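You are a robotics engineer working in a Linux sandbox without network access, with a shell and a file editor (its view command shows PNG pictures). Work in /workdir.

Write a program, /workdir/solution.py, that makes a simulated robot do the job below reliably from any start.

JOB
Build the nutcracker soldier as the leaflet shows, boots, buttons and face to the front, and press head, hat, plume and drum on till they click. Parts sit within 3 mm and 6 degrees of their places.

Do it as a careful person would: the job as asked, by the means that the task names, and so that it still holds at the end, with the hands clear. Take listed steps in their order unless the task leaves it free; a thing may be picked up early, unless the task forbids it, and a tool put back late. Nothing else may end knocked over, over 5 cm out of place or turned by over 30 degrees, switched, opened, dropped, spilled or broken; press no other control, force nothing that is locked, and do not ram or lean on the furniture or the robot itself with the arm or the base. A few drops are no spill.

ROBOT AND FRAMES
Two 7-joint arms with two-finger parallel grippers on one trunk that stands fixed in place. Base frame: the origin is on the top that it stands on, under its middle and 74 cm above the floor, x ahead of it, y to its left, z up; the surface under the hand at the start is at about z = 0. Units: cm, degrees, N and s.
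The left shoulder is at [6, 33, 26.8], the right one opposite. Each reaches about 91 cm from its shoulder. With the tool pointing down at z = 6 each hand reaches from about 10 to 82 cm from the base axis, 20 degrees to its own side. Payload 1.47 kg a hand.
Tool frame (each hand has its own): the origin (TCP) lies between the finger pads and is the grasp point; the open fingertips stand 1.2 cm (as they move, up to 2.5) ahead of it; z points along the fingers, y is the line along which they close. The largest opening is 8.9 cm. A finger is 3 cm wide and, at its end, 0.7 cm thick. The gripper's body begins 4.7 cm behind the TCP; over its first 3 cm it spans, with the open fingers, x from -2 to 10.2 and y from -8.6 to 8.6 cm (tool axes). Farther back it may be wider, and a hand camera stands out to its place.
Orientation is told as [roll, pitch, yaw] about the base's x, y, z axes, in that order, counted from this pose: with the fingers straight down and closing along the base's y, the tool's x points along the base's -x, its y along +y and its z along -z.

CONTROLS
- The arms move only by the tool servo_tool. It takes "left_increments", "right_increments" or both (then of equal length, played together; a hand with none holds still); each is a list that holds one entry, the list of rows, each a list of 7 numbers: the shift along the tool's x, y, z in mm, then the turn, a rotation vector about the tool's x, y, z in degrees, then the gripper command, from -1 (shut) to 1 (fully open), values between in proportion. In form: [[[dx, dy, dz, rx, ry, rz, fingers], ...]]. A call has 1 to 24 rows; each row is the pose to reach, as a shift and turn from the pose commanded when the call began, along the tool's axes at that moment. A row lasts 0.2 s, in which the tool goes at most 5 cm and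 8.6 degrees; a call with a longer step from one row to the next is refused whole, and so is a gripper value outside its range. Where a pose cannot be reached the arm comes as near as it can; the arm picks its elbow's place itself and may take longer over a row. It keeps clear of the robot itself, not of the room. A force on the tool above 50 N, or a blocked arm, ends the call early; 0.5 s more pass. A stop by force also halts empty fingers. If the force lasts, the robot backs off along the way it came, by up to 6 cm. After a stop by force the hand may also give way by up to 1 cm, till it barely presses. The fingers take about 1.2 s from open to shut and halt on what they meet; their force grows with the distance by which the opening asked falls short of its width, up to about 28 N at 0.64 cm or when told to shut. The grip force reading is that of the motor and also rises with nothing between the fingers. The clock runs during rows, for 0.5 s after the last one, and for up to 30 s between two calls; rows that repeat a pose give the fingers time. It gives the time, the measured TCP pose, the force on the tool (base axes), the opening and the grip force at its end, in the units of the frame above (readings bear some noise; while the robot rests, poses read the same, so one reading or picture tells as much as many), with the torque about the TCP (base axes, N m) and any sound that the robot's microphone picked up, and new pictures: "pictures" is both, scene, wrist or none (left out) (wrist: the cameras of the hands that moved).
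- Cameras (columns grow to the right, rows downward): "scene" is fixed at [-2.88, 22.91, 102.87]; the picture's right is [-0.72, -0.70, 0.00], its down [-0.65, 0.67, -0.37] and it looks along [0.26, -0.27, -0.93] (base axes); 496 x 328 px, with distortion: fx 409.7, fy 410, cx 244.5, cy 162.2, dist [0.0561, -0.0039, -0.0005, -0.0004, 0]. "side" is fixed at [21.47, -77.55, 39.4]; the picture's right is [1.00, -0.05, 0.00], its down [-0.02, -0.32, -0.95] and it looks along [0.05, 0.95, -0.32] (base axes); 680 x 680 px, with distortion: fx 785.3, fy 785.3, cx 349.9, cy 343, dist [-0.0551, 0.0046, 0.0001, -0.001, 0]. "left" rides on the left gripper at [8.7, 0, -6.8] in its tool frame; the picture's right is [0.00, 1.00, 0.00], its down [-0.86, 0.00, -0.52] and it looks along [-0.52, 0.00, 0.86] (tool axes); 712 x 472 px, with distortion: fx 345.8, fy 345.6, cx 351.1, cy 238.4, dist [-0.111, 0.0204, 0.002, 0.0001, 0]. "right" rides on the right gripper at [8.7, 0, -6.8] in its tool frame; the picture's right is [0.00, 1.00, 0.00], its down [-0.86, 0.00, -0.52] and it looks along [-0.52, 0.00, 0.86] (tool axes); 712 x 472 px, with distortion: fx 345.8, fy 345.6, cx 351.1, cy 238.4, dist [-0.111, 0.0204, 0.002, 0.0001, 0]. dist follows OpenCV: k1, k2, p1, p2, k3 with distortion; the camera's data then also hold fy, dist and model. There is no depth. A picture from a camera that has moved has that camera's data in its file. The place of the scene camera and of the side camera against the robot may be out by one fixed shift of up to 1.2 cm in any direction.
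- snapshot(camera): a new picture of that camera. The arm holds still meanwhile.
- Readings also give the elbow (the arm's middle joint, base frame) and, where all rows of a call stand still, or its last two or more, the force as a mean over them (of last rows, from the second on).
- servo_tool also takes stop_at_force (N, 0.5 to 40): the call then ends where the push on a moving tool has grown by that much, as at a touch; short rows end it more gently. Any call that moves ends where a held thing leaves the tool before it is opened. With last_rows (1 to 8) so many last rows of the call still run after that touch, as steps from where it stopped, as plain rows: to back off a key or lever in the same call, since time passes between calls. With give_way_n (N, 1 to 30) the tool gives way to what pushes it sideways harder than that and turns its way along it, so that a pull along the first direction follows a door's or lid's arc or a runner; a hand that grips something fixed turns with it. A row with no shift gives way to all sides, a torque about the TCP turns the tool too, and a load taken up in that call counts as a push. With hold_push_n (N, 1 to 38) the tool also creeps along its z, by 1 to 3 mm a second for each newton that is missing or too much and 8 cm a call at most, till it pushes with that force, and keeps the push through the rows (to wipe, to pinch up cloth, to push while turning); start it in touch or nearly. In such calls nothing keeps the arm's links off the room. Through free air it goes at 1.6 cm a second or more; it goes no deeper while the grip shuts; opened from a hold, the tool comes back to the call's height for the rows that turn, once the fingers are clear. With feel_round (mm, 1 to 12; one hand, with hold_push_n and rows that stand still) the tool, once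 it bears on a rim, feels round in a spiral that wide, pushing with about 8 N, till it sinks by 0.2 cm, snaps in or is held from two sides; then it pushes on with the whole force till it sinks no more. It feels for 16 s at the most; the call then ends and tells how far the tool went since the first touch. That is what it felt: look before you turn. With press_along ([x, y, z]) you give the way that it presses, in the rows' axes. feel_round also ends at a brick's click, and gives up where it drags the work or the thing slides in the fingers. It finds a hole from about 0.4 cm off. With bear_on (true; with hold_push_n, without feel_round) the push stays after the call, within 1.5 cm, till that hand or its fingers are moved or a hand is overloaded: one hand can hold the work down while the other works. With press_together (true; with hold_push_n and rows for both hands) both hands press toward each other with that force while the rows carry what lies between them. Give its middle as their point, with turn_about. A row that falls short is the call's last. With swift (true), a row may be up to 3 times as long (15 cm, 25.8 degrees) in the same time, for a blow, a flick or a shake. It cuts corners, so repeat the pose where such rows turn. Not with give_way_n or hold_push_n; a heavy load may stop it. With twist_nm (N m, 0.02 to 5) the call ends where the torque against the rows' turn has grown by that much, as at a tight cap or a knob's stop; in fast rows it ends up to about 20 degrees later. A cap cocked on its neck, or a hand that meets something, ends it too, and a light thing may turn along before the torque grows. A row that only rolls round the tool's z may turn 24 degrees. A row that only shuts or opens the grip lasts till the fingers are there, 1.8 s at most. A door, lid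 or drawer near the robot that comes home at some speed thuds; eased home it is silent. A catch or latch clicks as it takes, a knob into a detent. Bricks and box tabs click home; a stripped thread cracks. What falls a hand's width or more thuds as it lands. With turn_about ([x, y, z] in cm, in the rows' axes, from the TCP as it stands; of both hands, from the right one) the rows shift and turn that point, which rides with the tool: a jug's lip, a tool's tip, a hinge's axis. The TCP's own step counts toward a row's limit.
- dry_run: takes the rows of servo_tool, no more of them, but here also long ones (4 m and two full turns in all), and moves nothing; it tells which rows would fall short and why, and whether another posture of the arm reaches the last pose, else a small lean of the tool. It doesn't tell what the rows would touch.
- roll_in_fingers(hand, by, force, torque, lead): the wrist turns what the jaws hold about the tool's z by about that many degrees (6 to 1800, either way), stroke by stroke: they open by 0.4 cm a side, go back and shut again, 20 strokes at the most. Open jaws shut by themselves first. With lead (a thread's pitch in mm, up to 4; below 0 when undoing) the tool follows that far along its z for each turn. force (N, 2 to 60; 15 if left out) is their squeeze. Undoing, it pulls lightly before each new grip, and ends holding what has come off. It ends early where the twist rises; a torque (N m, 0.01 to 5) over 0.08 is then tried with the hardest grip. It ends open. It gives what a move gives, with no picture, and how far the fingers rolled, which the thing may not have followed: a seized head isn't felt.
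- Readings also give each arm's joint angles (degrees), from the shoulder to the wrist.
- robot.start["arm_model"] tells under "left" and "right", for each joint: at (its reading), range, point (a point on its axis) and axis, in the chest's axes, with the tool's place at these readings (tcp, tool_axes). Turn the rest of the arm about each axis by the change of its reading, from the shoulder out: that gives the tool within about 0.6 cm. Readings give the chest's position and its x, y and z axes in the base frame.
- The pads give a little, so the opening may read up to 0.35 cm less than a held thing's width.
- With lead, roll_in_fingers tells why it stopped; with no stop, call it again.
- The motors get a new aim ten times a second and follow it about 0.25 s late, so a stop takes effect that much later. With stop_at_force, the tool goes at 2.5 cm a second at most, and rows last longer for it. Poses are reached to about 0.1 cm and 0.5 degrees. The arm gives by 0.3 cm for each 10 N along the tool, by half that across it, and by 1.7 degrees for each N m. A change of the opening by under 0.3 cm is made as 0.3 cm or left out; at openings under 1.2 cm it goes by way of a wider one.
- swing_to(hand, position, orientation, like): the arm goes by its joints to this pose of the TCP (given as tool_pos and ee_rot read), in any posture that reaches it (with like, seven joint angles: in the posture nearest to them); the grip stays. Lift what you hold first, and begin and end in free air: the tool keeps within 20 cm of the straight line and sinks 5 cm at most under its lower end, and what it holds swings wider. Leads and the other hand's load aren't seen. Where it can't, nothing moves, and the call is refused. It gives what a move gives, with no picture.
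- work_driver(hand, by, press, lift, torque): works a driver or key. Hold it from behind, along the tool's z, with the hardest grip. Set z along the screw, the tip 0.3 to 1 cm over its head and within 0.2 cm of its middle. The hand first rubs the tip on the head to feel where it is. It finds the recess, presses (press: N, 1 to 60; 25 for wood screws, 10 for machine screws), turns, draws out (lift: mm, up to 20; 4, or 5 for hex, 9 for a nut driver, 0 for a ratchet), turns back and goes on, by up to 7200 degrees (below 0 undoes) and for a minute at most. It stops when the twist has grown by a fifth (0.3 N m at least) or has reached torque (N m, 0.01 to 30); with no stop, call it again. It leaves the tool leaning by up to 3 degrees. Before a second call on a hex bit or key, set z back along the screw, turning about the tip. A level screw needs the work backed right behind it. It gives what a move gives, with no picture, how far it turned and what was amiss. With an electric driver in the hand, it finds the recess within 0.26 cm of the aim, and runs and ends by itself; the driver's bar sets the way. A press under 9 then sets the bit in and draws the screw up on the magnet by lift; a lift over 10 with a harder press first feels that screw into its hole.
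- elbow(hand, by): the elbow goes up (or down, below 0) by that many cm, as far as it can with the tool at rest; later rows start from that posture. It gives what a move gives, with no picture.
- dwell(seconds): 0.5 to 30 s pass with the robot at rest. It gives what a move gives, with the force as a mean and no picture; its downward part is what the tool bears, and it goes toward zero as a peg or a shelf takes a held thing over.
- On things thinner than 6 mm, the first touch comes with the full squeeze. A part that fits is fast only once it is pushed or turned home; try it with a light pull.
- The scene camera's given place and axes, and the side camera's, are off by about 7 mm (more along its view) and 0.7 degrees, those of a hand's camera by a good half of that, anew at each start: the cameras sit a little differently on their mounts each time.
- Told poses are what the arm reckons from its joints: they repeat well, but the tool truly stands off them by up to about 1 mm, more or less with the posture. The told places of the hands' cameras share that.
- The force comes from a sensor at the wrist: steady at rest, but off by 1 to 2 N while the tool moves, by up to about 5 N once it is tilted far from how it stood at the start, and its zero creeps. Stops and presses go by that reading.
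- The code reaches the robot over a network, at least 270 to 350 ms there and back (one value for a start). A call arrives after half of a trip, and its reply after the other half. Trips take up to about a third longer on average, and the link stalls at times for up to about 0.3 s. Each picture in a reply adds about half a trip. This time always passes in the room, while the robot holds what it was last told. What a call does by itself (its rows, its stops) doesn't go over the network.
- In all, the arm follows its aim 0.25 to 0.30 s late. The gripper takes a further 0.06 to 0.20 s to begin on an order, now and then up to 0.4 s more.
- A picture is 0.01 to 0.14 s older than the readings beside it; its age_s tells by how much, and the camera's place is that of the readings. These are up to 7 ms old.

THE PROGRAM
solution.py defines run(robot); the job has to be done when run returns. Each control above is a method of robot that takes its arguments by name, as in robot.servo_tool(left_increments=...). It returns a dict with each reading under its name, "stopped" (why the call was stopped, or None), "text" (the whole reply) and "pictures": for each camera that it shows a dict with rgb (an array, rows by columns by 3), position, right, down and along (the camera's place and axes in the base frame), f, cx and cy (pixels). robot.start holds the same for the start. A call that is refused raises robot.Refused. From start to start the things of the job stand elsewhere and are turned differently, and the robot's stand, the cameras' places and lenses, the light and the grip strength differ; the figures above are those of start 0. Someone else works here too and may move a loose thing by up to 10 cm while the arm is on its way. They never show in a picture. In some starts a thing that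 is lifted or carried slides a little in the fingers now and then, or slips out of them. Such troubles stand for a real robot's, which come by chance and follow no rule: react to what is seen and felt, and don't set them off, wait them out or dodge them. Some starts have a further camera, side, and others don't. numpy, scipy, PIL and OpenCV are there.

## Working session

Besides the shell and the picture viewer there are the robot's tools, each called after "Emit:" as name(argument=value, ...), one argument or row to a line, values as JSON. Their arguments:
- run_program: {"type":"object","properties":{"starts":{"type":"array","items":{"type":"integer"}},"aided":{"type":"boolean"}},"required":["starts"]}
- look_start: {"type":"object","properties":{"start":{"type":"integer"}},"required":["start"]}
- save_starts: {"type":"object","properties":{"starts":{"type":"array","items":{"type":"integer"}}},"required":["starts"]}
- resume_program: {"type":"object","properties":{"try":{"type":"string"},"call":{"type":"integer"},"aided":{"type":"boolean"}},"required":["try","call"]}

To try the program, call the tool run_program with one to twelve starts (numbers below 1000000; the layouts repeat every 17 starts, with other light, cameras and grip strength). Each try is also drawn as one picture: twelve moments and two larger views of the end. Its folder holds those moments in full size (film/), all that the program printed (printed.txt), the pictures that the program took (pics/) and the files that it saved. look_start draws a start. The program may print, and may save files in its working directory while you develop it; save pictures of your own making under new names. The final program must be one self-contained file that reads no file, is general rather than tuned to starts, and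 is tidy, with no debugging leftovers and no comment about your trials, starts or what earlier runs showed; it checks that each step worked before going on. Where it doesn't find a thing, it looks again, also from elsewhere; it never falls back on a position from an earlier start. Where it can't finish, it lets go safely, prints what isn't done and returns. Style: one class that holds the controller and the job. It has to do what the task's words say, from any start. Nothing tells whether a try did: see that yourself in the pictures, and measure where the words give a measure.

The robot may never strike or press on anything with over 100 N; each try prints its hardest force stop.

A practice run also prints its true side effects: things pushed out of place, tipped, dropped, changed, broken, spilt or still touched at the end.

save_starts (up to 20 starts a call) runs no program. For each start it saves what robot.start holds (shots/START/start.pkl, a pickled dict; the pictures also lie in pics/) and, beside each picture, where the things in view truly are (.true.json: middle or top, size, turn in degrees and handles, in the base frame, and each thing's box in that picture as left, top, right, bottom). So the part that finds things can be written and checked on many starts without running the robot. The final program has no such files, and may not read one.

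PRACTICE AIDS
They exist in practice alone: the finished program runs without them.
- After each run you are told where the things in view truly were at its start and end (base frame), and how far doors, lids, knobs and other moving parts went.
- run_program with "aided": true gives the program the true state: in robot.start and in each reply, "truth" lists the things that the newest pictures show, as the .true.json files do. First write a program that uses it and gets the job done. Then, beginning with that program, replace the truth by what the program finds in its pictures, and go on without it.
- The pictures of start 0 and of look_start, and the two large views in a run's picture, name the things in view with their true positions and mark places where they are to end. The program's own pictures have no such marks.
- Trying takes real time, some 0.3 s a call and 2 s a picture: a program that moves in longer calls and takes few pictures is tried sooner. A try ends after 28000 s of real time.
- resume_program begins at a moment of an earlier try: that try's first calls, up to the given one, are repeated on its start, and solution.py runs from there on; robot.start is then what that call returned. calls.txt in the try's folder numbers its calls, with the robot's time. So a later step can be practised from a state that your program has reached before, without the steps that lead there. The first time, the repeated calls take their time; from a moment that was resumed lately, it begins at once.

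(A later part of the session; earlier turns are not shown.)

```bash
cd /workdir/dev; cat p5_do.py
```

```text
    # ---------------------------------------------------------------------------- taking

    def start_of(self, hand, paths, costs):
        """Goes to the start of the best of these paths, for a picture; gives its index or None."""
        self.park(OTHER[hand])
        plan = self.cheapest(hand, paths, costs, self.carried_balls(hand), self.robot_balls(OTHER[hand]))
        return plan.index if plan and self.travel(hand, plan, "wrist") else None

    def back_off(self, hand, distance):
        self.move(hand, [self.aim[hand] @ shift(z=-distance)], pace=1.0)

    def take(self, thing, plan):
        """Grips a part as planned; tells whether it is in the hand."""
        hand, width, planned = plan.hand, thing.shape.width, thing.pose @ plan.grasp
        self.set_fingers(hand, width + thing.gape)
        if self.start_of(hand, self.pick_paths(thing, planned[None]), np.zeros(1)) is None:
            self.failures.append((hand, planned))
            return False
        self.inspect(thing, self.observe(hand))
        distance, angle = gap(planned, thing.pose @ plan.grasp)
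        self.note('inspect', '%.2f %.1f' % (distance, angle), [t.name for t in self.lost_things()])
        if self.lost_things() or distance > 0.4 or angle > 6:
            return False
        path = self.pick_paths(thing, (thing.pose @ plan.grasp)[None])[0]
        self.move(hand, path[1:3], pace=2.5, pictures="wrist")
        if self.arrived(hand, path[2]):
            thing.lost = not thing.seat and self.has_moved(thing, self.picture(hand))
            if thing.lost:
                self.note('moved late')
                self.back_off(hand, 4.0)
                return False
            untouched = self.move(hand, path[3:4], pace=0.5, stop_at_force=6)
            if untouched and self.arrived(hand, path[3]):
                self.set_fingers(hand, 0.0)
                if -0.45 < self.opening(hand) - width < 0.3:
                    thing.hand, thing.gripped, thing.views, thing.studied = hand, width, [], False
                    thing.grip = thing.taken = self.centred(thing)
                    return True
                self.set_fingers(hand, width + thing.gape)
                untouched = False
            thing.lost = not (untouched or thing.seat)
            self.move(hand, path[1:2], pace=1.0)
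        self.note('take failed', self.opening(hand))
        self.failures.append((hand, planned))
        return False

    def centred(self, thing):
        """A part's place in the hand once the fingers have pushed its axis to their middle."""
        into_tool = inverse(self.tool(thing.hand))
        found = into_tool @ self.held(thing).frame
        axis = unit(found[:3, 2] * [1, 0, 1])
        wanted = frame(np.cross(Y, axis), Y, axis, found[:3, 3] * [1, 0, 1])
        return wanted @ inverse(found) @ into_tool @ thing.pose

    def let_go(self, thing, pose):
        """Opens the hand that holds a part, which then stands at this pose, and draws back."""
        hand, thing.hand = thing.hand, None
        self.shift_stack(thing, pose)
        if thing.kind == "staff":
            self.set_fingers(hand, STAFF_GUIDE)
        self.set_fingers(hand, thing.shape.width + RELEASE)
        self.back_off(hand, 6.0)

    # --------------------------------------------------------------------------- placing

    def short_of(self, thing, seat):
        """How far a part still is from home, along its joint."""
        joint = (0, 0, thing.shape.joint)
        return self.way_out(seat) @ (transform(thing.pose, joint) - transform(self.goal(seat), joint))

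    def carry_to(self, thing, seats):
        """Carries a held part to over the handiest of the seats; gives it and the part's turn in it."""
        hand, options, paths, costs = thing.hand, [], [], []
        for seat in seats:
            twirls = spins(Z, AZIMUTHS if seat.any_spin or (thing.shape.turns_freely and seat.base) else [0])
            tools = self.goal(seat) @ twirls @ inverse(thing.grip)
            options += [(seat, twirl) for twirl in twirls]
            paths += list(self.place_paths(seat, tools))
            costs += list(self.tightness(tools, thing, RELEASE, 0.0))
        index = self.start_of(hand, np.array(paths), np.array(costs)) if options else None
        return None if index is None or not thing.hand else options[index]

    def line_up(self, thing, seat, twirl, offset):
        """Brings a held part just before its seat by sight; gives the tool's pose for it at home."""
        hand = thing.hand
        for look in range(4):
            view = self.observe(hand)
            self.check_grip(thing, view)
            seen = not seat.base or self.check_base(seat, view)
            home = moved_by(self.goal(seat) @ twirl @ inverse(thing.grip), offset)
            hover = self.place_paths(seat, home[None])[0, 1]
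            self.note('line', seen, untwist(inverse(self.goal(seat) @ twirl) @ thing.pose), untwist(inverse(thing.taken) @ thing.grip))
            if not seen or self.tightness(home, thing, RELEASE, -0.1) == np.inf:
                return None
            distance, angle = gap(self.aim[hand], hover)
            if look and distance < 0.07 and angle < 1.5:
                break
            if not (self.move(hand, [hover], pace=0.6, pictures="wrist", stop_at_force=5) and thing.hand):
                return None
        return home

    def lower_in(self, thing, seat, home):
        """Lowers a held part into its joint, and stirs it where it meets the rim; tells whether it went in."""
        hand, rim, rest = thing.hand, max(seat.depth - 0.3, 0.5), self.force(thing.hand)
        self.move(hand, [moved_by(home, (seat.depth - 0.45) * Z)], pace=0.15, stop_at_force=3)
        self.note('in', untwist(inverse(home) @ self.tool(hand)), '%.2f' % self.short_of(thing, seat))
        if thing.hand and rim < self.short_of(thing, seat) < seat.depth + 0.2:
            self.servo(hand, moved_by([self.aim[hand]] * len(STIRRING), STIRRING), pictures="none",
                       hold_push_n=max(3 + float(rest[2]), 1), press_along=(-self.aim[hand][2, :3]).tolist())
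            self.note('stirred', '%.2f' % self.short_of(thing, seat))
        if not thing.hand or self.short_of(thing, seat) > rim:
            return False
        self.move(hand, [moved_by(home, -0.1 * Z)], pace=0.15, stop_at_force=4)
        self.note('home', '%.2f' % self.short_of(thing, seat))
        return bool(thing.hand)

    def slide_in(self, thing, seat, home):
        """Slides an arm's peg into the coat, watching that the figure does not give way instead.

        Tells whether it went in far enough to hold. Pulling a tight peg out again would lift the coat.
        """
        hand, coat, way, rest = thing.hand, self.things[seat.base], self.way_out(seat), self.force(thing.hand)
        upright, foot = coat.pose, self.things["plinth"].pose @ shift(0, 0.8, PLINTH_TOP)
        for left in (1.2, 0.8, 0.35, -0.1):
            self.move(hand, [moved_by(home, left * way)], pace=0.15, pictures="wrist", stop_at_force=5)
            if not thing.hand:
                break
            view = self.picture(hand)
            self.backdrop([view])
            self.fit([Record(things=[coat], frame=foot, slack=(0.05, 0.05, 0.02, 0.5, 2.0, 0.1))], [view], (20, 10, 4, 2))
            short = self.short_of(thing, seat)
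            self.note('slide', left, '%.2f' % short, untwist(inverse(upright) @ coat.pose), self.force(hand) - rest)
            if short - left > 0.33:
                break
        coat.pose = upright
        if thing.hand and 0.2 < short < 1.0:
            self.move(hand, [moved_by(home, short * way)], pace=0.15)
        return bool(thing.hand) and short < 1.0

    def press(self, hand, home, most):
        """Presses down, from a touch near the tool's home pose, till a click; tells if there was one."""
        snaps, rest = self.snaps, self.force(hand)
        for _ in range(9):
            offset = self.tool(hand)[:3, 3] - home[:3, 3]
            if self.snaps > snaps or self.force(hand)[2] - rest[2] > most or offset[2] < -0.8:
                break
            self.move(hand, [moved_by(self.aim[hand], [*(-0.7 * offset[:2]), -0.17])], pace=0.1)
            self.note('press', self.tool(hand)[:3, 3] - home[:3, 3], self.force(hand) - rest, self.state.get('heard'))
        self.move(hand, [moved_by(home, (self.tool(hand)[2, 3] - home[2, 3] + 0.05) * Z)], pace=0.3)
        return self.snaps > snaps

    def put(self, thing, seats):
        """Puts a held part into one of the seats and lets go; tells whether that worked."""
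        hand, chosen = thing.hand, self.carry_to(thing, seats)
        if not chosen:
            return False
        (seat, twirl), snaps = chosen, self.snaps
        sideways = thing.kind == "arm" and seat.base == "coat"
        for offset in ARM_OFFSETS if sideways else PEG_OFFSETS:
            home = self.line_up(thing, seat, twirl, self.things["plinth"].pose[:3, :3] @ offset)
            if home is None:
                return False
            if (self.slide_in if sideways else self.lower_in)(thing, seat, home):
                break
            self.move(hand, self.place_paths(seat, home[None])[0, 1:2], pace=0.3, pictures="wrist")
            if not thing.hand:
                return False
        else:
            return False
        if seat.clicks and thing.shape.turns_freely and self.snaps == snaps:
            self.press(hand, home, 13)
        if not thing.hand:
            return False
        thing.clicked, short = seat.clicks and self.snaps > snaps, self.short_of(thing, seat)
        self.let_go(thing, moved_by(self.goal(seat) @ twirl, short * (short > 0.2) * self.way_out(seat)))
        if any(seat is each for each in STEPS[thing.kind]):
            thing.seat, thing.fault, thing.corrections = seat, 0.0, 0
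        else:
            thing.lost = True
        return True

    def set_down(self, thing):
        """Lowers a held part onto the table in the open, as it hangs, and lets go."""
        hand, balls = thing.hand, self.carried_balls(thing.hand)
        tools = spins(Z, AZIMUTHS) @ self.tool(hand)
        tools[:, :3, 3] = 0
        tools[:, 2, 3] = (balls[:, 3] - transform(tools, balls[:, :3])[..., 2]).max(-1)
        tools = np.reshape([spot @ tools for spot in self.open_spots(thing)], (-1, 4, 4))
        paths = np.stack([moved_by(tools, 3 * Z), moved_by(tools, 0.5 * Z)], 1)
        self.start_of(hand, paths, np.where(self.room(paths[:, 1], balls) > 0.2, 0.0, np.inf))
        height = (transform(self.tool(hand), balls[:, :3])[:, 2] - balls[:, 3]).min()
        self.move(hand, [moved_by(self.aim[hand], -(height + 0.3) * Z)], pace=0.4, stop_at_force=3)
        if thing.hand:
            self.let_go(thing, shift(*thing.pose[:2, 3]))
        thing.seat, thing.lost = None, True

    def empty_hands(self):
        """Fingers that have lost a part may have shut on its peg: then it is set down."""
        while self.dropped:
            hand, thing = self.dropped.pop()
            self.call("dwell", seconds=2.0)
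            if self.opening(hand) > 0.4:
                self.note('CAUGHT', thing.name, self.opening(hand))
                pads = transform(inverse(thing.grip), (0, 0, fingertip(0.8) - 1.2))
                thing.grip = thing.grip @ shift(z=pads[2] - thing.shape.height + 0.6)
                thing.hand, thing.gripped = hand, self.opening(hand)
                self.set_down(thing)

    def deliver(self, thing, seat):
        """Lifts a gripped part and puts it into a seat, or else down in a safe place."""
        hand = thing.hand
        self.move(hand, [moved_by(self.aim[hand], 4 * Z)], pace=1.0, pictures="wrist")
        if thing.hand:
            self.measure_grip(thing)
        for _ in range(2):
            if not thing.hand or self.put(thing, [seat]):
                return
            self.note('put failed')
            if thing.hand:
                self.move(hand, [moved_by(self.aim[hand], 1.5 * self.way_out(seat) + 3 * Z)], pace=1.0)
                self.audit(self.things["plinth"])
                self.recover()
        self.failures.append((hand, self.goal(seat) @ inverse(thing.grip)))
        if thing.hand and not self.put(thing, self.stands(thing)) and thing.hand:
            self.set_down(thing)

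    def reach_for(self, thing, paths, costs, opening):
        """Takes the handier hand, with this opening, along the best of these paths (n, 3, 4, 4) to
        its second pose, from which on it may touch the thing; gives the plan, or None."""
        balls, room = hand_balls(opening), np.where(np.isfinite(costs), np.ones(len(paths)), 0)
        for stretch, skip in ((paths[:, 1::-1], []), (paths[:, 1:], [thing.name])):
            for tools in densify(stretch, 1.5, 15.0).swapaxes(0, 1):
                clear = room > 0.15
                room[clear] = np.minimum(room[clear], self.room(tools[clear], balls, skip))
        costs = np.where(room > 0.15, costs - room, np.inf)
        plans = [self.cheapest(hand, paths, costs, balls, self.parked_balls(OTHER[hand])) for hand in HANDS]
        plan = min(filter(None, plans), key=lambda each: each.cost + self.parked(each.hand), default=None)
        self.note('reach', thing.name, np.isfinite(costs).sum(), plan and (plan.hand, round(plan.cost, 1), plan.index))
        if not plan or plan.cost > MARGINAL - 5:
            return None
        self.set_fingers(plan.hand, opening)
        if self.start_of(plan.hand, plan.path[None], np.zeros(1)) is None:
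            return None
        return plan if self.move(plan.hand, plan.path[1:2], pace=1.0, stop_at_force=4) else None

    def pushes(self, thing):
        """The level shifts (n, 3) by which a part can slide to where it has more room, with their costs."""
        balls = self.load_balls(thing, thing.pose)
        slabs = [self.things[name] for name in ("rack", "plinth")]
        beneath = [slab.name for slab in slabs if floor_under(self.middle(thing), [slab])]
        obstacles = self.obstacles([thing.name] + beneath) + STAND
        lengths = np.arange(15.0)
        shifts = spins(Z, AZIMUTHS)[:, None, :3, 0] * lengths[:, None]
        room = (distance_to(obstacles, shifts[:, :, None] + balls[:, :3]) - balls[:, 3]).min(-1)
        ends = self.middle(thing) + shifts
        outside = np.maximum(np.abs(ends[..., :2] - TABLE_MIDDLE) - TABLE_HALF + 10, 0).sum(-1)
        costs = (0.08 * lengths + 0.3 * outside - np.minimum(room, 3)
                 - 0.5 * np.minimum(distance_to(obstacles, ends + 8 * Z), 10))
        costs[(np.minimum.accumulate(room, 1) < min(room[0, 0], 0.5) - 0.3) | (lengths < 3)] = np.inf
        best = np.arange(len(costs)), costs.argmin(1)
        return shifts[best], costs[best] - costs.min(initial=0) + self.random.uniform(0, 0.5, len(costs))

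    def shove(self, thing):
        """Pushes a part that cannot be gripped where it lies to a freer place, with shut fingertips."""
        lowest, tip = transform(thing.pose, thing.shape.corners)[:, 2].min(), fingertip(0.0)
        leans = [(0, 0, roll) for roll in range(0, 360, 45)] + list(product(range(0, 360, 45), (25, 50), range(0, 360, 90)))
        hands = np.array([turn(Z, toward) @ turn(Y, lean) @ turn(Z, roll) @ TOOL_DOWN @ shift(z=0.3 - tip)
                          for toward, lean, roll in leans])
        balls, bounds = hand_balls(0.0), placed(thing.shape.bounds, thing.pose)
        hands[:, 2, 3] += lowest + 0.25 + (balls[:, 3] - transform(hands, balls[:, :3])[..., 2]).max(-1)
        paths, costs = [], []
        for (push, cost), share, apart in product(zip(*self.pushes(thing)), (0.1, 0.5, 0.9), (1.3, 2.1)):
            way, aim = unit(push), transform(thing.pose, (0, 0, share * thing.shape.height))
            if np.isfinite(cost):
                line = aim - np.outer(np.arange(0, 14, 0.2), way)
                start = line[np.argmax(distance_to(bounds, line) > apart)] * [1, 1, 0]
                lever = np.linalg.norm(np.cross(aim - self.middle(thing), way))
                glancing = np.abs(np.sin(2 * np.radians(angle_between(way, thing.pose[:3, 2]))))
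                tools = moved_by(hands, start)
                paths += list(np.stack([tools @ shift(z=-5.0), tools, moved_by(tools, push + (apart - 1) * way)], 1))
                costs += [cost + 0.4 * lever + glancing + lean / 100 for _, lean, _ in leans]
        plan = paths and self.reach_for(thing, np.array(paths), np.array(costs), 0.0)
        if plan:
            start = self.tool(plan.hand)[:3, 3]
            self.move(plan.hand, plan.path[2:], pace=0.4, stop_at_force=6)
            pushed = self.tool(plan.hand)[:3, 3] - start
            self.note('SHOVE', thing.name, self.middle(thing), pushed)
            thing.pose, thing.lost = moved_by(thing.pose, pushed * [1, 1, 0]), True
            self.move(plan.hand, plan.path[1::-1], pace=1.0, stop_at_force=6)

    def press_with_fingertips(self, thing):
        """Presses a part home from above."""
        height, opening = PRESS_AT[thing.kind]
        tools = thing.pose @ shift(z=height) @ spins(Z, AZIMUTHS) @ TOOL_DOWN @ shift(z=-fingertip(opening))
        plan = self.reach_for(thing, np.stack([moved_by(tools, 4 * Z), moved_by(tools, 0.8 * Z), tools], 1), 0, opening)
        if plan:
            hand, snaps = plan.hand, self.snaps
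            self.move(hand, plan.path[2:], pace=0.15, stop_at_force=3)
            thing.clicked = self.snaps > snaps or self.press(hand, plan.path[2], 30)
            self.shift_stack(thing, moved_by(thing.pose, -thing.clicked * self.short_of(thing, thing.seat) * Z))
            self.back_off(hand, 5.0)

    def nudge(self, arm):
        """Pushes an arm's shoulder home with an edge of the shut fingertips."""
        shoulder, way = self.goal(arm.seat) @ shift(arm.shape.width / 2 - 0.1, 0, arm.shape.joint), self.way_out(arm.seat)
        choices = list(product(range(-90, 91, 15), range(45, 91, 15), range(0, 360, 90)))
        tools = np.array([shoulder @ turn(X, lean) @ turn(Y, slant) @ shift((0.7 if roll % 180 else 1.5) * (slant < 90))
                          @ turn(Z, roll) @ TOOL_DOWN @ shift(z=-fingertip(0.0)) for lean, slant, roll in choices])
        before = moved_by(tools, (self.short_of(arm, arm.seat) + 0.6) * way)
        plan = self.reach_for(arm, np.stack([before @ shift(z=-4.0), before, tools], 1), 0, 0.0)
        if plan:
            self.move(plan.hand, plan.path[2:], pace=0.1, stop_at_force=4)
            self.shift_stack(arm, self.goal(arm.seat))
            self.move(plan.hand, plan.path[1:2], pace=0.1)
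            self.back_off(plan.hand, 4.0)

    def stand_up(self, staff):
        """Brings the staff upright in its hole, between fingers that do not quite close on it."""
        goal = self.goal(staff.seat)
        lean = (inverse(goal) @ staff.pose)[:2, 2]
        choices = np.array(list(product((6.0, 8.0, 10.0, 12.0), range(-75, 76, 15), (0, 180), range(-30, 31, 10))))
        tools = np.array([goal @ shift(z=height) @ turn(Z, np.degrees(np.arctan2(lean[1], lean[0])) + 90 + side + askew)
                          @ turn(Y, slant) @ TOOL_DOWN @ shift(z=1.0 - fingertip(STAFF_GUIDE))
                          for height, slant, side, askew in choices])
        paths = np.stack([tools @ shift(z=-6.0), tools, tools], 1)
        plan = self.reach_for(staff, paths, (choices[:, 3] / 25) ** 2, 2.2)
        if plan:
            self.set_fingers(plan.hand, STAFF_GUIDE)
            self.set_fingers(plan.hand, 2.2)
            self.shift_stack(staff, goal)
            self.back_off(plan.hand, 6.0)

    def straighten(self, thing):
        """Grips a part that is in its seat, and turns and pushes it to its place."""
        thing.gape = RELEASE
        seat, plan = thing.seat, self.plan_transfer(thing, [thing.seat])
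        if plan and (plan.cost < 5 or thing.fault > 1.5) and self.take(thing, plan):
            twirl = turn(Z, self.deviation(thing)[2] * thing.shape.turns_freely)
            pose = moved_by(self.goal(seat) @ twirl, seat.clicks * self.short_of(thing, seat) * Z)
            home = moved_by(pose @ inverse(thing.grip), 0.07 * Z)
            self.move(plan.hand, [home], pace=0.3, stop_at_force=8)
            self.move(plan.hand, [moved_by(home, -0.15 * self.way_out(seat))], pace=0.15, stop_at_force=6)
            if thing.hand:
                self.let_go(thing, pose)

    def correct(self, thing):
        """Sets right what is amiss with a seated part."""
        if not self.crooked(thing):
            self.press_with_fingertips(thing)
        elif thing.kind == "arm" and self.short_of(thing, thing.seat) > 0.08:
            self.nudge(thing)
        elif thing.kind == "staff" and self.short_of(thing, thing.seat) < 0.2:
            self.stand_up(thing)
        else:
            self.straighten(thing)

    # ------------------------------------------------------------------------- the job

    def audit(self, thing):
        """Looks at the figure from its front and measures a part, or for the plinth all parts."""
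        plinth = self.things["plinth"]
        whole, front = thing is plinth, np.degrees(np.arctan2(*plinth.pose[1::-1, 1]))
        target = transform(thing.pose, (0, 0, 10.0 if whole else min(thing.shape.height / 2, 2.5)))
        views = self.views_of(target, front + np.array([-25, 25]), 35, 27 if whole else 20)
        if not views:
            return
        self.backdrop(views)
        plinth.lost = self.fit([self.at_rest(plinth)], views, (8, 4, 2))[0] < 0.4
        for part in [] if plinth.lost else self.stack(plinth)[1:]:
            if part.seat and (whole or part is thing or (thing.seat and part.name == thing.seat.base)):
                self.measure(part, views)

    def deviation(self, part):
        """How a seated part is off its place: the shift of its joint, its tilt and its spin."""
        joint = shift(z=part.shape.joint)
        off = inverse(self.goal(part.seat) @ joint) @ part.pose @ joint
        return off[:3, 3], angle_between(off[:3, 2], Z), np.degrees(np.arctan2(off[1, 0], off[0, 0]))

    def measure(self, part, views):
        """Finds what share of its tolerance a seated part is off its place, or that it is gone."""
        goal, fits = self.goal(part.seat), []
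        starts = [part.pose] + [goal] * int(np.linalg.norm(self.deviation(part)[0]) > 0.15)
        if part.kind == "staff":
            starts += [goal] + [goal @ turn(Z, way) @ turn(X, 2.7) for way in range(0, 360, 60)]
        for pose in starts:
            self.shift_stack(part, pose)
            group = self.at_rest(part)
            fits.append((self.fit([group], views, (8, 4, 2))[0], group.score, part.pose))
        share, _, pose = max(fits, key=lambda each: each[1])
        self.shift_stack(part, pose)
        if part.kind in ("leg", "head") and not part.clicked:
            share = self.find_spin(part, views, self.at_rest)
        if share < 0.45 and any(self.has_moved(part, view) for view in views):
            self.note('gone', part.name, share)
            for rider in self.stack(part):
                rider.seat, rider.clicked, rider.lost = None, False, True
            return
        away, tilt, spin = self.deviation(part)
        waits = part.seat.clicks and not part.clicked
        middle = transform(inverse(goal), self.middle(part)) - part.shape.height / 2 * Z
        part.fault = max(*np.linalg.norm(np.array([away, middle]) * [1, 1, not waits], axis=1) / 0.3,
                         np.hypot(tilt, spin * (not part.shape.turns_freely)) / 6)
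        part.views = list(views) if self.needs_work(part) else []
        self.note('audit', part.name, '%.2f' % share, away, 't %.1f s %.1f' % (tilt, spin * (not part.shape.turns_freely)), '%.2f' % part.fault)
        if part.fault < 0.8 and not self.needs_work(part):
            self.shift_stack(part, goal @ turn(Z, spin))

    def crooked(self, part):
        """Whether a seated part is worth a correction. The parts that others are lined up with
        are set closely while they can still be reached, and so is the head before it clicks."""
        next_one = {"leg": "coat", "coat": "head", "head": "hat"}.get(part.kind)
        limit = 0.45 if next_one and not self.things[next_one].seat else 0.65 if part.kind == "arm" else 0.8
        return part.fault > limit and part.corrections < 3 and not part.clicked

    def needs_work(self, part):
        return not part.seat or self.crooked(part) or (part.seat.clicks and not part.clicked and part.corrections < 6)

    def transfer(self, thing, seats):
        """Takes a loose part one step nearer to its seat."""
        for gape in (GAPE, NARROW_GAPE):
            thing.gape = gape
            plan = self.plan_step(thing, seats)
            self.note('plan', gape, plan and (plan.hand, plan.seat.base, round(plan.cost, 1), untwist(plan.grasp)))
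            if plan:
                if self.take(thing, plan):
                    self.deliver(thing, plan.seat)
                return
        self.shove(thing)

    def work_on(self, thing, seats):
        """Does the next thing that this part needs."""
        if not thing.seat:
            if not thing.studied:
                self.study(thing)
            if not thing.lost:
                self.transfer(thing, seats)
        else:
            self.correct(thing)
            thing.corrections += 1
        if thing.seat:
            self.audit(thing)

    def look_round(self):
        for hand in HANDS:
            self.move(hand, [moved_by(self.aim[hand], max(37 - self.aim[hand][2, 3], 0.1) * Z)])
        views = self.survey()
        self.find_all(views)
        for _ in range(3):
            if self.lost_things():
                views = []
            if not self.recover():
                return
            top = transform(self.things["plinth"].pose, (0, 0, PLINTH_TOP))
            for hand in HANDS:
                views += self.views_of(top, (0, 180), 80, 14, [hand]) + self.views_of(top, (45,), 35, 20, [hand])
            if not self.lost_things():
                break
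        self.calibrate(views, (8, 4, 2, 2))
        self.note('mount', *[untwist(inverse(CAMERA_MOUNT) @ self.mount[hand]) for hand in HANDS])

    def next_part(self):
        """The first part in the leaflet's order that needs work, with the seats it may take."""
        for kind in STEPS:
            parts = [thing for thing in self.things.values() if thing.kind == kind and self.needs_work(thing)]
            for part in parts:
                if part.seat:
                    return part, [part.seat]
            if parts:
                return self.first_of(parts, self.free_seats(parts[0]))
        return None, []

    def build(self):
        """Works through the leaflet. The whole figure is checked before the staff stands in
        the way of an arm, and at the end."""
        checked = False
        for _ in range(30):
            self.checkpoint('next')
            if not self.recover():
                return
            thing, seats = self.next_part()
            if not checked and (not thing or (thing.kind == "staff" and not thing.seat)):
                self.audit(self.things["plinth"])
                checked = True
                continue
            if not thing or not self.see_through(thing, seats):
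                return
            checked = False

    def see_through(self, thing, seats):
        """Works on a part till it needs no more; tells whether the job can go on."""
        for _ in range(14):
            self.checkpoint(thing.name)
            self.work_on(thing, seats)
            if thing.hand or not self.recover():
                return False
            if not self.needs_work(thing):
                break
        return bool(thing.seat)

    def finish(self):
        """Puts down what the hands still hold, takes them clear and tells how the job stands."""
        for hand in HANDS:
            if self.load(hand):
                self.set_down(self.load(hand))
            self.park(hand)
        undone = [thing.name for thing in self.things.values() if thing.kind in STEPS
                  and (not thing.seat or thing.fault > 1 or thing.clicked != thing.seat.clicks)]
        print("Not done: " + ", ".join(undone) if undone else "The soldier is built.")

    def do_job(self):
        try:
            self.look_round()
            self.build()
        except self.robot.Refused as refusal:
            print("A call was refused:", refusal)
        finally:
            self.finish()


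def run(robot):
    Builder(robot).do_job()
```

```bash
cd /workdir/dev; cat p4_job.py; cat st.py q27.py e11.py
```

```text
    # ------------------------------------------------------------------- keeping track

    def picture(self, hand):
        if hand not in self.state.get("pictures", {}):
            self.state = {**self.state, "pictures": self.call("snapshot", camera=hand)["pictures"]}
        return self.view_from(hand, self.state["pictures"][hand])

    def observe(self, hand):
        """Takes in this hand's newest picture, and notes things that have left their places."""
        view = self.picture(hand)
        self.backdrop([view])
        gain = (view.costs[TABLE] - np.take_along_axis(view.costs, view.behind[None], 0)[0]).clip(-3, 3)
        shown = [(view.owner == number) & ~np.isin(view.behind, (WHITE, SKIN)) for number in range(len(THINGS))]
        for thing, cells in zip(self.things.values(), shown):
            if not (thing.hand or thing.seat or thing.name in REGIONS) and cells.sum() > 250:
                thing.lost |= gain[cells].mean(dtype=float) < -0.5 and self.has_moved(thing, view)
        return view

    def has_moved(self, thing, view):
        """Whether the view shows that a thing is gone from its place, or lies beside it."""
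        self.backdrop([view], skip=[thing.name])
        steps = 0.4 * np.array(list(product(range(-8, 9), range(-8, 9), [0])))
        merit, shown = self.likeness(thing.shape, moved_by([thing.pose] * len(steps), steps), [view], 3)
        near = np.abs(steps).max(1) < 0.5
        area = shown[near].mean()
        if area < 100 or merit[near].max() > max(-0.3 * area, merit.max() - 0.4 * area):
            return False
        return merit.max() > 0.3 * area or self.edges_shown(thing, view) < 0.4

    def edges_shown(self, thing, view):
        """The share of a thing's edges that the view shows where they are expected."""
        pose = thing.pose
        share = self.fit([Record(things=[thing], frame=pose, slack=(0.1, 0.1, 0.1, 1, 1, 3))], [view], (4, 2))[0]
        thing.pose = pose
        return share

    def refind(self, thing, views, within):
        """Gives a lost thing its likeliest pose round its place; tells whether that can be trusted."""
        middle = self.middle(thing)[:2].clip(*np.transpose(WHOLE_TABLE))
        region = [(max(low, at - within), min(high, at + within)) for (low, high), at in zip(WHOLE_TABLE, middle)]
        self.backdrop(views, skip=[other.name for other in self.stack(thing) + self.lost_things()])
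        poses = self.guesses(thing, views, region)
        if not thing.shape.tilts:
            poses = poses[:1] @ spins(Z, [0, 180])
            poses = poses[[np.argmin(gap(thing.pose, poses)[1])]]
        return self.choose(thing, poses, views)

    def look_for(self, thing, views, within):
        """Looks for a lost thing in the views, and then closely if it has fallen or is in doubt."""
        last, rack = thing.pose, self.things["rack"]
        self.backdrop(views)
        if not rack.lost:
            self.fit([self.at_rest(rack)], views, (6, 3))
        found = self.refind(thing, views, within)
        self.note('refind', thing.name, found, self.middle(thing), '%.0f' % angle_between(thing.pose[:3, 2], Z))
        if thing.kind in STEPS and not (found and thing.pose[2, 2] > 0.97 and gap(last, thing.pose)[0] < 3):
            close = self.views_of(self.middle(thing), self.all_round(), 50, 21)
            views = close + views[:8 * (len(close) < 3)]
            found = self.refind(thing, views, 4.0)
            self.note('closely', thing.name, found, len(close), self.middle(thing), '%.0f' % angle_between(thing.pose[:3, 2], Z))
        thing.lost, thing.views, thing.studied = not found, list(views), False
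        if thing.lost:
            self.shift_stack(thing, last)
            return
        for seat in self.free_seats(thing):
            if np.linalg.norm(self.goal(seat)[:3, 3] - thing.pose[:3, 3]) < 0.8 and thing.pose[2, 2] > 0.97:
                thing.seat, thing.fault = seat, 1.0

    @staticmethod
    def middle(thing):
        return transform(thing.pose, (0, 0, thing.shape.height / 2))

    def lost_things(self):
        return [thing for thing in self.things.values() if thing.lost]

    def views_of(self, target, headings, slope=55, distance=26, hands=HANDS):
        """Pictures of a place from these headings, by the loaded hand or else the handier one."""
        views = []
        hands = [hand for hand in HANDS if self.load(hand)] or hands
        for heading in headings:
            plans = []
            for hand in hands:
                poses, grid = self.viewpoints(hand, target, heading + np.arange(-45, 46, 15),
                                              (slope, slope + 15), (distance, distance + 5, distance + 12))
                balls = self.carried_balls(hand)
                costs = np.abs(grid - [heading, slope, distance]) @ [1 / 30, 1 / 15, 1 / 6] + self.parked(hand)
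                costs[self.room(poses, balls, enough=2.0) < 1.5] = np.inf
                plans.append(self.cheapest(hand, poses[:, None], costs, balls, self.parked_balls(OTHER[hand])))
            plan = min(filter(None, plans), key=lambda each: each.cost, default=None)
            if plan and plan.cost < MARGINAL and self.park(OTHER[plan.hand]) and self.travel(plan.hand, plan, "wrist"):
                views.append(self.observe(plan.hand))
        return views

    def all_round(self):
        return self.random.uniform(0, 120) + np.array([0, 120, 240])

    def recover(self):
        """Finds lost things again, near their last places or anywhere on the table; tells if it did."""
        self.empty_hands()
        for _ in range(3):
            for thing in self.lost_things():
                views = self.views_of(thing.pose[:3, 3] * [1, 1, 0], self.all_round())
                if len(views) > 1:
                    self.look_for(thing, views, 13.0)
            views = self.survey() if self.lost_things() else []
            for thing in self.lost_things():
                self.look_for(thing, views, np.inf)
        return not self.lost_things()

    def facing(self, thing):
        """The heading along which a camera looks at a thing's marks."""
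        toward = thing.pose[:3, :3] @ (0.6 * Z - thing.shape.front[0])
        return np.degrees(np.arctan2(toward[1], toward[0]))

    def study(self, thing):
        """Measures closely which way a loose part is turned, from where its marks show."""
        close = []
        for _ in range(3 * bool(thing.shape.marks)):
            before = thing.pose
            views = self.views_of(transform(before, (0, 0, thing.shape.marks.points[:, 2].mean())),
                                  self.facing(thing) + np.array([-35, 35]), 40, 18)
            thing.lost |= any(self.has_moved(thing, view) for view in views)
            if thing.lost:
                return
            close += views
            thing.views = list(close) if len(close) > 1 else thing.views + views
            self.fit([self.at_rest(thing)], thing.views, (6, 3))
            self.find_spin(thing, thing.views, self.at_rest)
            if gap(before, thing.pose)[1] < 30:
                break
        thing.studied = True

    def inspect(self, thing, view):
        """Corrects a part's pose with a close view, or notes that it is not there."""
        thing.lost |= not thing.seat and self.has_moved(thing, view)
        if not thing.lost:
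            thing.views = thing.views[-7:] + [view]
            self.fit([self.at_rest(thing)], thing.views, (4, 2))

    def held(self, thing, slack=TAKEN):
        """A held part, with its slack across the pads, along the closing line and along its axis."""
        tool, axis = self.tool(thing.hand), thing.pose[:3, 2]
        pads = transform(tool, (0, 0, fingertip(thing.shape.width) - 1.2))
        middle = thing.pose[:3, 3] + axis * (axis @ (pads - thing.pose[:3, 3]))
        across = unit(np.cross(tool[:3, 1], axis))
        return Record(things=[thing], frame=frame(across, np.cross(axis, across), axis, middle), slack=slack)

    def measure_grip(self, thing):
        """Measures how a part that was just taken sits in the fingers, which may have rolled it."""
        view = self.picture(thing.hand)
        self.backdrop([view])
        self.fit([self.held(thing, TAKEN * [1, 1, 1, 1, 1, 0.01])], [view], (6, 3))
        if self.find_spin(thing, [view], self.held) > 0.6:
            thing.taken = inverse(self.tool(thing.hand)) @ thing.pose
        self.note('grip', untwist(inverse(thing.grip) @ thing.taken))
        self.check_grip(thing, view)

    def check_grip(self, thing, view):
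        """Measures whether a part has slid in the fingers, unless other things hide much of it."""
        tool, shown = self.tool(thing.hand), []
        for skip in (THINGS, [thing.name]):
            self.backdrop([view], skip)
            shown.append(self.likeness(thing.shape, thing.pose[None], [view])[1][0])
        if shown[1] < 0.7 * shown[0]:
            self.note('hidden', '%.2f' % (shown[1] / shown[0]))
            return
        before = thing.pose = tool @ thing.taken
        firm, pivot = self.held(thing, FIRM), self.held(thing).frame
        share = self.fit([firm], [view], (4, 3, 2))[0]
        thing.grip = inverse(tool) @ thing.pose
        self.note('firm', '%.2f %.0f' % (share, firm.score), untwist(inverse(thing.taken) @ thing.grip))
        for pose in self.slipped_poses(thing, before, pivot, view, shown[1]) if share < 0.85 else ():
            thing.pose = pose
            loose = self.held(thing, SLIPPED)
            found = self.fit([loose], [view], (6, 3, 2))[0]
            if found > max(share + 0.12, 0.6) and loose.score > firm.score + 10:
                self.note('SLID', '%.2f %.0f' % (found, loose.score), untwist(inverse(before) @ thing.pose))
                thing.grip = thing.taken = inverse(tool) @ thing.pose
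                share, firm = found, loose
            if share > 0.65:
                break
        thing.pose = tool @ thing.grip

    def slipped_poses(self, thing, before, pivot, view, shown):
        """Where a held part may have slid: to where its colours show, or just along its axis."""
        for scales in ((1.0, 0.4, 0.15), (3.0, 1.5, 0.6, 0.2)):
            steps = np.zeros(6)
            for scale in scales:
                steps = steps + np.insert(self.random.normal(size=(200, 6)), 0, 0, axis=0) * SLIPPED * scale
                poses = np.array([pivot @ twist(step) @ inverse(pivot) @ before for step in steps])
                merit, area = self.likeness(thing.shape, poses, [view], 2)
                best = np.argmax(merit / (area + 0.3 * shown + 1) - 0.02 * np.sum((steps / SLIPPED / scales[0]) ** 2, 1))
                steps = steps[best]
            yield poses[best]
        for along in (-0.3, 0.3, -0.6, 0.6, -0.9, 0.9, -1.2, -1.5, -1.8):
            yield before @ shift(z=along)

    def check_base(self, seat, view):
        """Measures where the base of a seat stands; tells whether it was seen.

        From above the figure hides its plinth, so there it is only shifted, not turned.
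        """
        base = self.things[seat.base]
        if not base.seat:
            return self.fit([self.at_rest(base)], [view], (8, 4, 2))[0] > 0.35
        shares = [self.fit([Record(things=self.stack(thing), frame=base.pose, slack=(give, give, 0.004, 0.02, 0.02, 0.02))],
                           [view], reaches)[0]
                  for thing, give, reaches in ((self.things["plinth"], 0.2, (8, 4)), (base, 0.05, (4, 2)))]
        self.note('base', np.array(shares))
        return max(shares) > 0.3

    def survey_views(self, hand, stations):
        views = []
        self.park(OTHER[hand])
        for x, y, heading in stations:
            pose = shift(x, y, 36) @ turn(Z, heading) @ TOOL_DOWN
            plan = self.cheapest(hand, pose[None, None], np.zeros(1), self.carried_balls(hand),
                                 self.robot_balls(OTHER[hand]))
            if plan and self.travel(hand, plan, "wrist"):
                views.append(self.picture(hand))
        return views

    def survey(self):
        """Pictures of the whole table, from each hand in turn."""
        stations = np.array([(24, 14, 0), (28, 24, 90), (32, 22, 180), (28, 32, 270)])
        return self.survey_views("left", stations) + self.survey_views("right", stations * [1, -1, -1])

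    # --------------------------------------------------------------- planning a transfer

    def goal(self, seat):
        return self.things[seat.base].pose @ seat.offset if seat.base else seat.offset

    def way_out(self, seat):
        return self.goal(seat)[:3, :3] @ seat.way if seat.base else Z

    def tightness(self, tools, thing, wider, least):
        """A cost for each tool pose (..., 4, 4) by the room round a hand that opens at a part."""
        width = thing.shape.width
        closed = hand_balls(width)
        balls = np.vstack([hand_balls(width + wider), closed[closed[:, 2] > fingertip(width) - 0.5]])
        room = self.room(tools, balls, skip=[thing.name])
        return np.where(room > least, np.maximum(0.9 - room, 0) + 5 * np.maximum(0.25 - room, 0), np.inf)

    def pick_paths(self, thing, tools):
        """For grasps (n, 4, 4): look from above, come in along the fingers, grip and lift."""
        balls = hand_balls(thing.shape.width + thing.gape)
        back = tools @ shift(z=-7.0)
        lowest = (transform(back, balls[:, :3])[..., 2] - balls[:, 3]).min(-1)
        look = moved_by(back, np.outer(np.maximum(11 - lowest, 0.5), Z))
        return np.stack([look, back, tools @ shift(z=-3.0), tools, moved_by(tools, 4 * Z)], 1)

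    def place_paths(self, seat, tools):
        """For the tool's poses (n, 4, 4) at a seat: look, hover, push home and draw back."""
        goal = self.goal(seat)
        way = self.way_out(seat)
        outward = unit((goal[:3, 3] - transform(self.things["plinth"].pose, (0, 0.8, 0))) * [1, 1, 0])
        aside = 1.2 * outward * (seat.base == "plinth" and abs(seat.offset[0, 3]) > 1)
        hover = moved_by(tools, (seat.depth + 0.4) * way)
        look = moved_by(hover, 2.4 * Z + aside + 4.0 * way * [1, 1, 0])
        return np.stack([look, hover, tools, tools @ shift(z=-6.0)], 1)

    def path_costs(self, hand, thing, paths, wider):
        """What it costs this arm to follow paths (n, k, 4, 4) while the other one is parked."""
        balls = hand_balls(thing.shape.width + wider)
        cost = np.full(len(paths), np.inf)
        clear = self.room(densify(paths, 3.5, 15.0), balls, skip=[thing.name]).min(1) > 0.05
        if clear.any():
            cost[clear] = self.assess(hand, paths[clear], balls, self.parked_balls(OTHER[hand]))[0]
        for failed_hand, tool in self.failures:
            distance, angle = gap(tool, paths[:, -2])
            cost += 4.0 * (failed_hand == hand) * (distance < 2) * (angle < 20)
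        return np.where(cost < MARGINAL, cost, np.inf)

    def plan_transfer(self, thing, seats):
        """The best hand, grasp and seat for a part, or None if no single grasp will do."""
        grasps, own = grasp_choices(thing.shape, thing.pose)
        poses = [thing.pose] + [self.goal(seat) for seat in seats]
        costs, usable = np.full((len(poses),) + own.shape, np.inf), np.isfinite(own)
        costs[0][usable] = own[usable] + self.tightness(poses[0] @ grasps[usable], thing, thing.gape, 0.12)
        usable = np.isfinite(costs[0])
        index, pairs, twirls = np.arange(costs.size).reshape(costs.shape), [], []
        for stage, seat in enumerate(seats, 1):
            free = seat.any_spin or (thing.shape.turns_freely and seat.base)
            wanted = np.broadcast_to(usable.any(1, keepdims=True), own.shape) if free else usable
            costs[stage][wanted] = self.tightness(poses[stage] @ grasps[wanted], thing, RELEASE, 0.12)
            twirls += [(stage, twirl) for twirl in range(len(AZIMUTHS) if free else 1)]
        for stage, twirl in twirls:
            both = np.stack([index[0], np.roll(index[stage], twirl, axis=1)], -1)
            best = costs.ravel()[both].sum(-1).argmin(-1)
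            pairs.append(np.take_along_axis(both, best[..., None, None], 2).reshape(-1, 2))
        pairs = np.vstack(pairs)
        pairs = pairs[np.isfinite(costs.ravel()[pairs].sum(1))]
        strain = np.full((2, costs.size), np.nan)
        resting_hand = np.array([[0.4 * self.parked(hand)] for hand in HANDS])
        while len(pairs):
            total = (costs.ravel() + np.nan_to_num(strain, nan=0.5, posinf=np.inf))[:, pairs].sum(2) + resting_hand
            side, best = np.unravel_index(total.argmin(), total.shape)
            if np.isinf(total[side, best]):
                break
            if not np.isnan(strain[side, pairs[best]]).any():
                return Record(hand=HANDS[side], cost=total[side, best], seat=seats[pairs[best, 1] // own.size - 1],
                              grasp=grasps.reshape(-1, 4, 4)[pairs[best, 0]])
            queue = pairs[np.argsort(total[side])[:np.isfinite(total[side]).sum()]].ravel()
            queue = np.array(list(dict.fromkeys(queue[np.isnan(strain[side, queue])]))[:48])
            for stage in np.unique(queue // own.size):
                some = queue[queue // own.size == stage]
                tools = poses[stage] @ grasps.reshape(-1, 4, 4)[some % own.size]
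                paths = self.place_paths(seats[stage - 1], tools) if stage else self.pick_paths(thing, tools)
                strain[side, some] = self.path_costs(HANDS[side], thing, paths, RELEASE if stage else thing.gape)
        return None

    def open_spots(self, thing):
        """The freest place of the table on either side of the robot."""
        places = np.stack(np.meshgrid(np.arange(16, 46, 2), np.arange(-24, 37, 2), [2.0]), -1).reshape(-1, 3)
        room = distance_to(self.obstacles([thing.name]) + STAND, places, 15.0) - 0.05 * np.abs(places[:, 0] - 28)
        best = [np.argmax(room - 100 * (side * places[:, 1] < 0)) for side in (1, -1)]
        return [shift(*places[k, :2]) for k in best if room[k] > thing.shape.height / 2 + 2]

    def stands(self, thing):
        """Seats in which a part can stand upright to be gripped anew: the rack, or the table."""
        if thing.kind not in RACK_HOLES:
            return [seat_on(None, spot, 0.3, any_spin=True) for spot in self.open_spots(thing)]
        y, z = RACK_HOLES[thing.kind]
        seats = [seat_on("rack", shift(x, y, z), RACK_TOP - z, any_spin=True) for x in (-3, 3)]
        mouths = np.array([transform(self.goal(seat), (0, 0, seat.depth + 1)) for seat in seats])
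        return [seat for seat, room in zip(seats, distance_to(self.obstacles(["rack"]), mouths)) if room > 2.5]

    def beds(self, thing):
        """Seats in which a part that has fallen is laid down again in the open, at any heading."""
        spin = np.degrees(np.arctan2(*thing.pose[2, :2]))
        poses = resting(thing.shape, np.array([(0, 0, 0, tilt, spin) for tilt in range(75, 106)], float))
        lying = poses[transform(poses, (0, 0, thing.shape.height / 2))[:, 2].argmin()]
        return [seat_on(None, spot @ heading @ lying, 0.3, any_spin=thing.kind not in RACK_HOLES)
                for spot in self.open_spots(thing) for heading in spins(Z, np.arange(0, 360, 45))]

    def plan_from(self, thing, pose, seats):
        """What it would cost to take a part from this pose to one of the seats."""
        actual, thing.pose = thing.pose, pose
        plan = self.plan_transfer(thing, seats)
        thing.pose = actual
        return plan.cost if plan else np.inf

    def plan_step(self, thing, seats):
        """The next transfer of a part: to one of its seats, or to where it can be gripped anew."""
        plans = [self.plan_transfer(thing, seats)]
        if plans[0] and plans[0].cost < 5.5:
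            return plans[0]
        stands = self.stands(thing)
        plans.append(self.plan_transfer(thing, stands))
        if plans[1]:
            plans[1].cost += 3.5
        elif not plans[0] and thing.pose[2, 2] < 0.97:
            for bed in self.beds(thing):
                plans.append(self.plan_transfer(thing, [bed]))
                if plans[-1]:
                    plans[-1].cost += min(self.plan_from(thing, bed.offset, seats),
                                          self.plan_from(thing, bed.offset, stands) + 3.5)
        return min((plan for plan in plans if plan and np.isfinite(plan.cost)),
                   key=lambda plan: plan.cost, default=None)

    def first_of(self, parts, seats):
        """Which of two like parts goes first, and into which seat, so that both go most easily."""
        if len(parts) == 1:
            return parts[0], seats
        options = []
        for (first, second), (mine, other) in product((parts, parts[::-1]), (seats, seats[::-1])):
            actual, cost = first.pose, min(self.plan_from(first, first.pose, [mine]), 9)
            if cost == 9 and not self.plan_transfer(first, self.stands(first)):
                cost = 20
            first.pose = self.goal(mine)
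            options.append((cost + min(self.plan_from(second, second.pose, [other]), 9), first, [mine]))
            first.pose = actual
        return min(options, key=lambda option: option[0])[1:]

"""builder restored at a checkpoint"""
from rp import *
def cp(run,n=None):
    f=f'/workdir/runs/{run}'; cps=sorted(int(x.split('cp')[-1][:-4]) for x in glob.glob(f+'/cp*.pkl')); n=cps[-1] if n is None else max(c for c in cps if c<=n)
    b=Dev.__new__(Dev); Builder.__init__(b,Record(start=pickle.load(open(f+'/start.pkl','rb')))); b.restore(f,n); b.note=lambda *a:None
    b.state=[r for t,r in loadp(run)[1:] if r['n']<=n and 'left_tool_pos' in r][-1]
    return b
def top(b,t,S=14,R=16):
    c=b.middle(t); u=np.arange(-R,R,1/S); G=np.stack(np.meshgrid(c[0]-u,c[1]-u,indexing='ij'),-1); im=np.full(G.shape[:2]+(3,),200,'u1')
    cam=frame(-Y,-X,-Z,c*[1,1,0]+[0,0,900]); sp=np.stack(np.meshgrid(u,u),-1).reshape(-1,2)/900
    d,p,nrm=cast(scene(b)+[s for s in STAND[:2]+STAND[3:]],cam,sp); pal=np.array([(170,170,170),(0,140,60),(220,0,0),(0,0,220),(20,20,20),(255,255,255),(220,180,0),(210,170,110),(240,190,160),(0,0,0),(110,110,110),(120,120,200),(200,100,200),(200,100,200)])
    return pal[p].reshape(im.shape).astype('u1')
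CASES=[('021_start0','plume',None),('021_start13','one leg',None),('021_start16','one arm',None),('021_start4','coat',None),('021_start7','plume',None),('021_start9','other leg',None),('021_start14','drum',None),('021_start7','coat',154)]
if __name__=='__main__':
  ims=[]
  for run,name,n in CASES:
    b=cp(run,n); t=b.things[name]; ims.append(top(b,t,10))
    g,own=grasp_choices(t.shape,t.pose); u=np.isfinite(own); o=[]
    for gape in (1.6,0.7):
        c=b.tightness(t.pose@g[u],t,gape,.12); tools=(t.pose@g[u])[np.isfinite(c)]; tools=tools[np.random.permutation(len(tools))[:100]]
        o.append((np.isfinite(c).sum(),[int(np.isfinite(b.path_costs(h,t,b.pick_paths(t,tools),gape)).sum()) if len(tools) else 0 for h in HANDS]))
    print(run,name,b.middle(t),t.pose[:3,2],o)
  mont(ims,4,labels=[c[0][4:] for c in CASES])
from st import *
for run,name,n in CASES[:7]:
    b=cp(run,n); t=b.things[name]; t0=time.time(); b.note=lambda *a:print('   ',*a)
    def stop(h,o): raise KeyError
    b.set_fingers=stop; ch=b.cheapest; P=[]
    b.cheapest=lambda *a:(P.append(ch(*a)),P[-1])[1]
    try: b.shove(t)
    except KeyError: pass
    for p in P:
        if p: print('   ',p.hand,'%.1f'%p.cost,'tip',transform(p.path[1],(0,0,2.4)),'push',p.path[2,:3,3]-p.path[1,:3,3],'z',p.path[1,:3,2])
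    print(run,name,b.middle(t),t.pose[:3,2],'%.0fs'%(time.time()-t0))
"""drop injection: a carried part is let fall in mid-carry, once per part with some chance"""
from dev import *
import dev
class E(Dev):
    P=.45
    def __init__(s,robot):
        super().__init__(robot); s.rng=np.random.default_rng(int(abs(robot.start['left_tool_pos'][0]*1000))+SEED); s.done=set(); s.armed=None
    def measure_grip(s,t):
        super().measure_grip(t); s.armed=None
        if t.name not in s.done and s.rng.random()<s.P: s.armed=t; s.left=s.rng.uniform(3,35)
        s.done.add(t.name)
    def line_up(s,*a):
        s.armed=None; return super().line_up(*a)
    def call(s,control,**a):
        t=s.armed
        if t and t.hand and control=='servo_tool' and t.hand+'_increments' in a:
            h=t.hand; rows=np.array(a[h+'_increments'][0]); d=np.cumsum(np.linalg.norm(np.diff(np.vstack([[0,0,0],rows[:,:3]]),axis=0),axis=1))/10
            z=transform(s.aim[h],rows[:,:3]/10)[:,2]; hit=(d>s.left)|(z>24)
            if hit.any():
                k=hit.argmax(); rows=rows[:k+3]; rows[k:,6]=2*(t.shape.width+1.2)/FULL_OPENING-1; s.armed=None; s.note('INJECT',t.name,s.middle(t),'z %.0f'%z[k])
                rows=np.vstack([rows,rows[-1:],rows[-1:],rows[-1:]])[:24]
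                super().call(control,**{h+'_increments':[rows.tolist()]},pictures='none')
                r=super().call(control,**{h+'_increments':[[[0,0,0,0,0,0,-1]]*4]},pictures=a.get('pictures','none')); r['stopped']='injected'
                return r
            s.left-=d[-1]
        return super().call(control,**a)
SEED=0
def run(robot): dev.run(robot,E)
```

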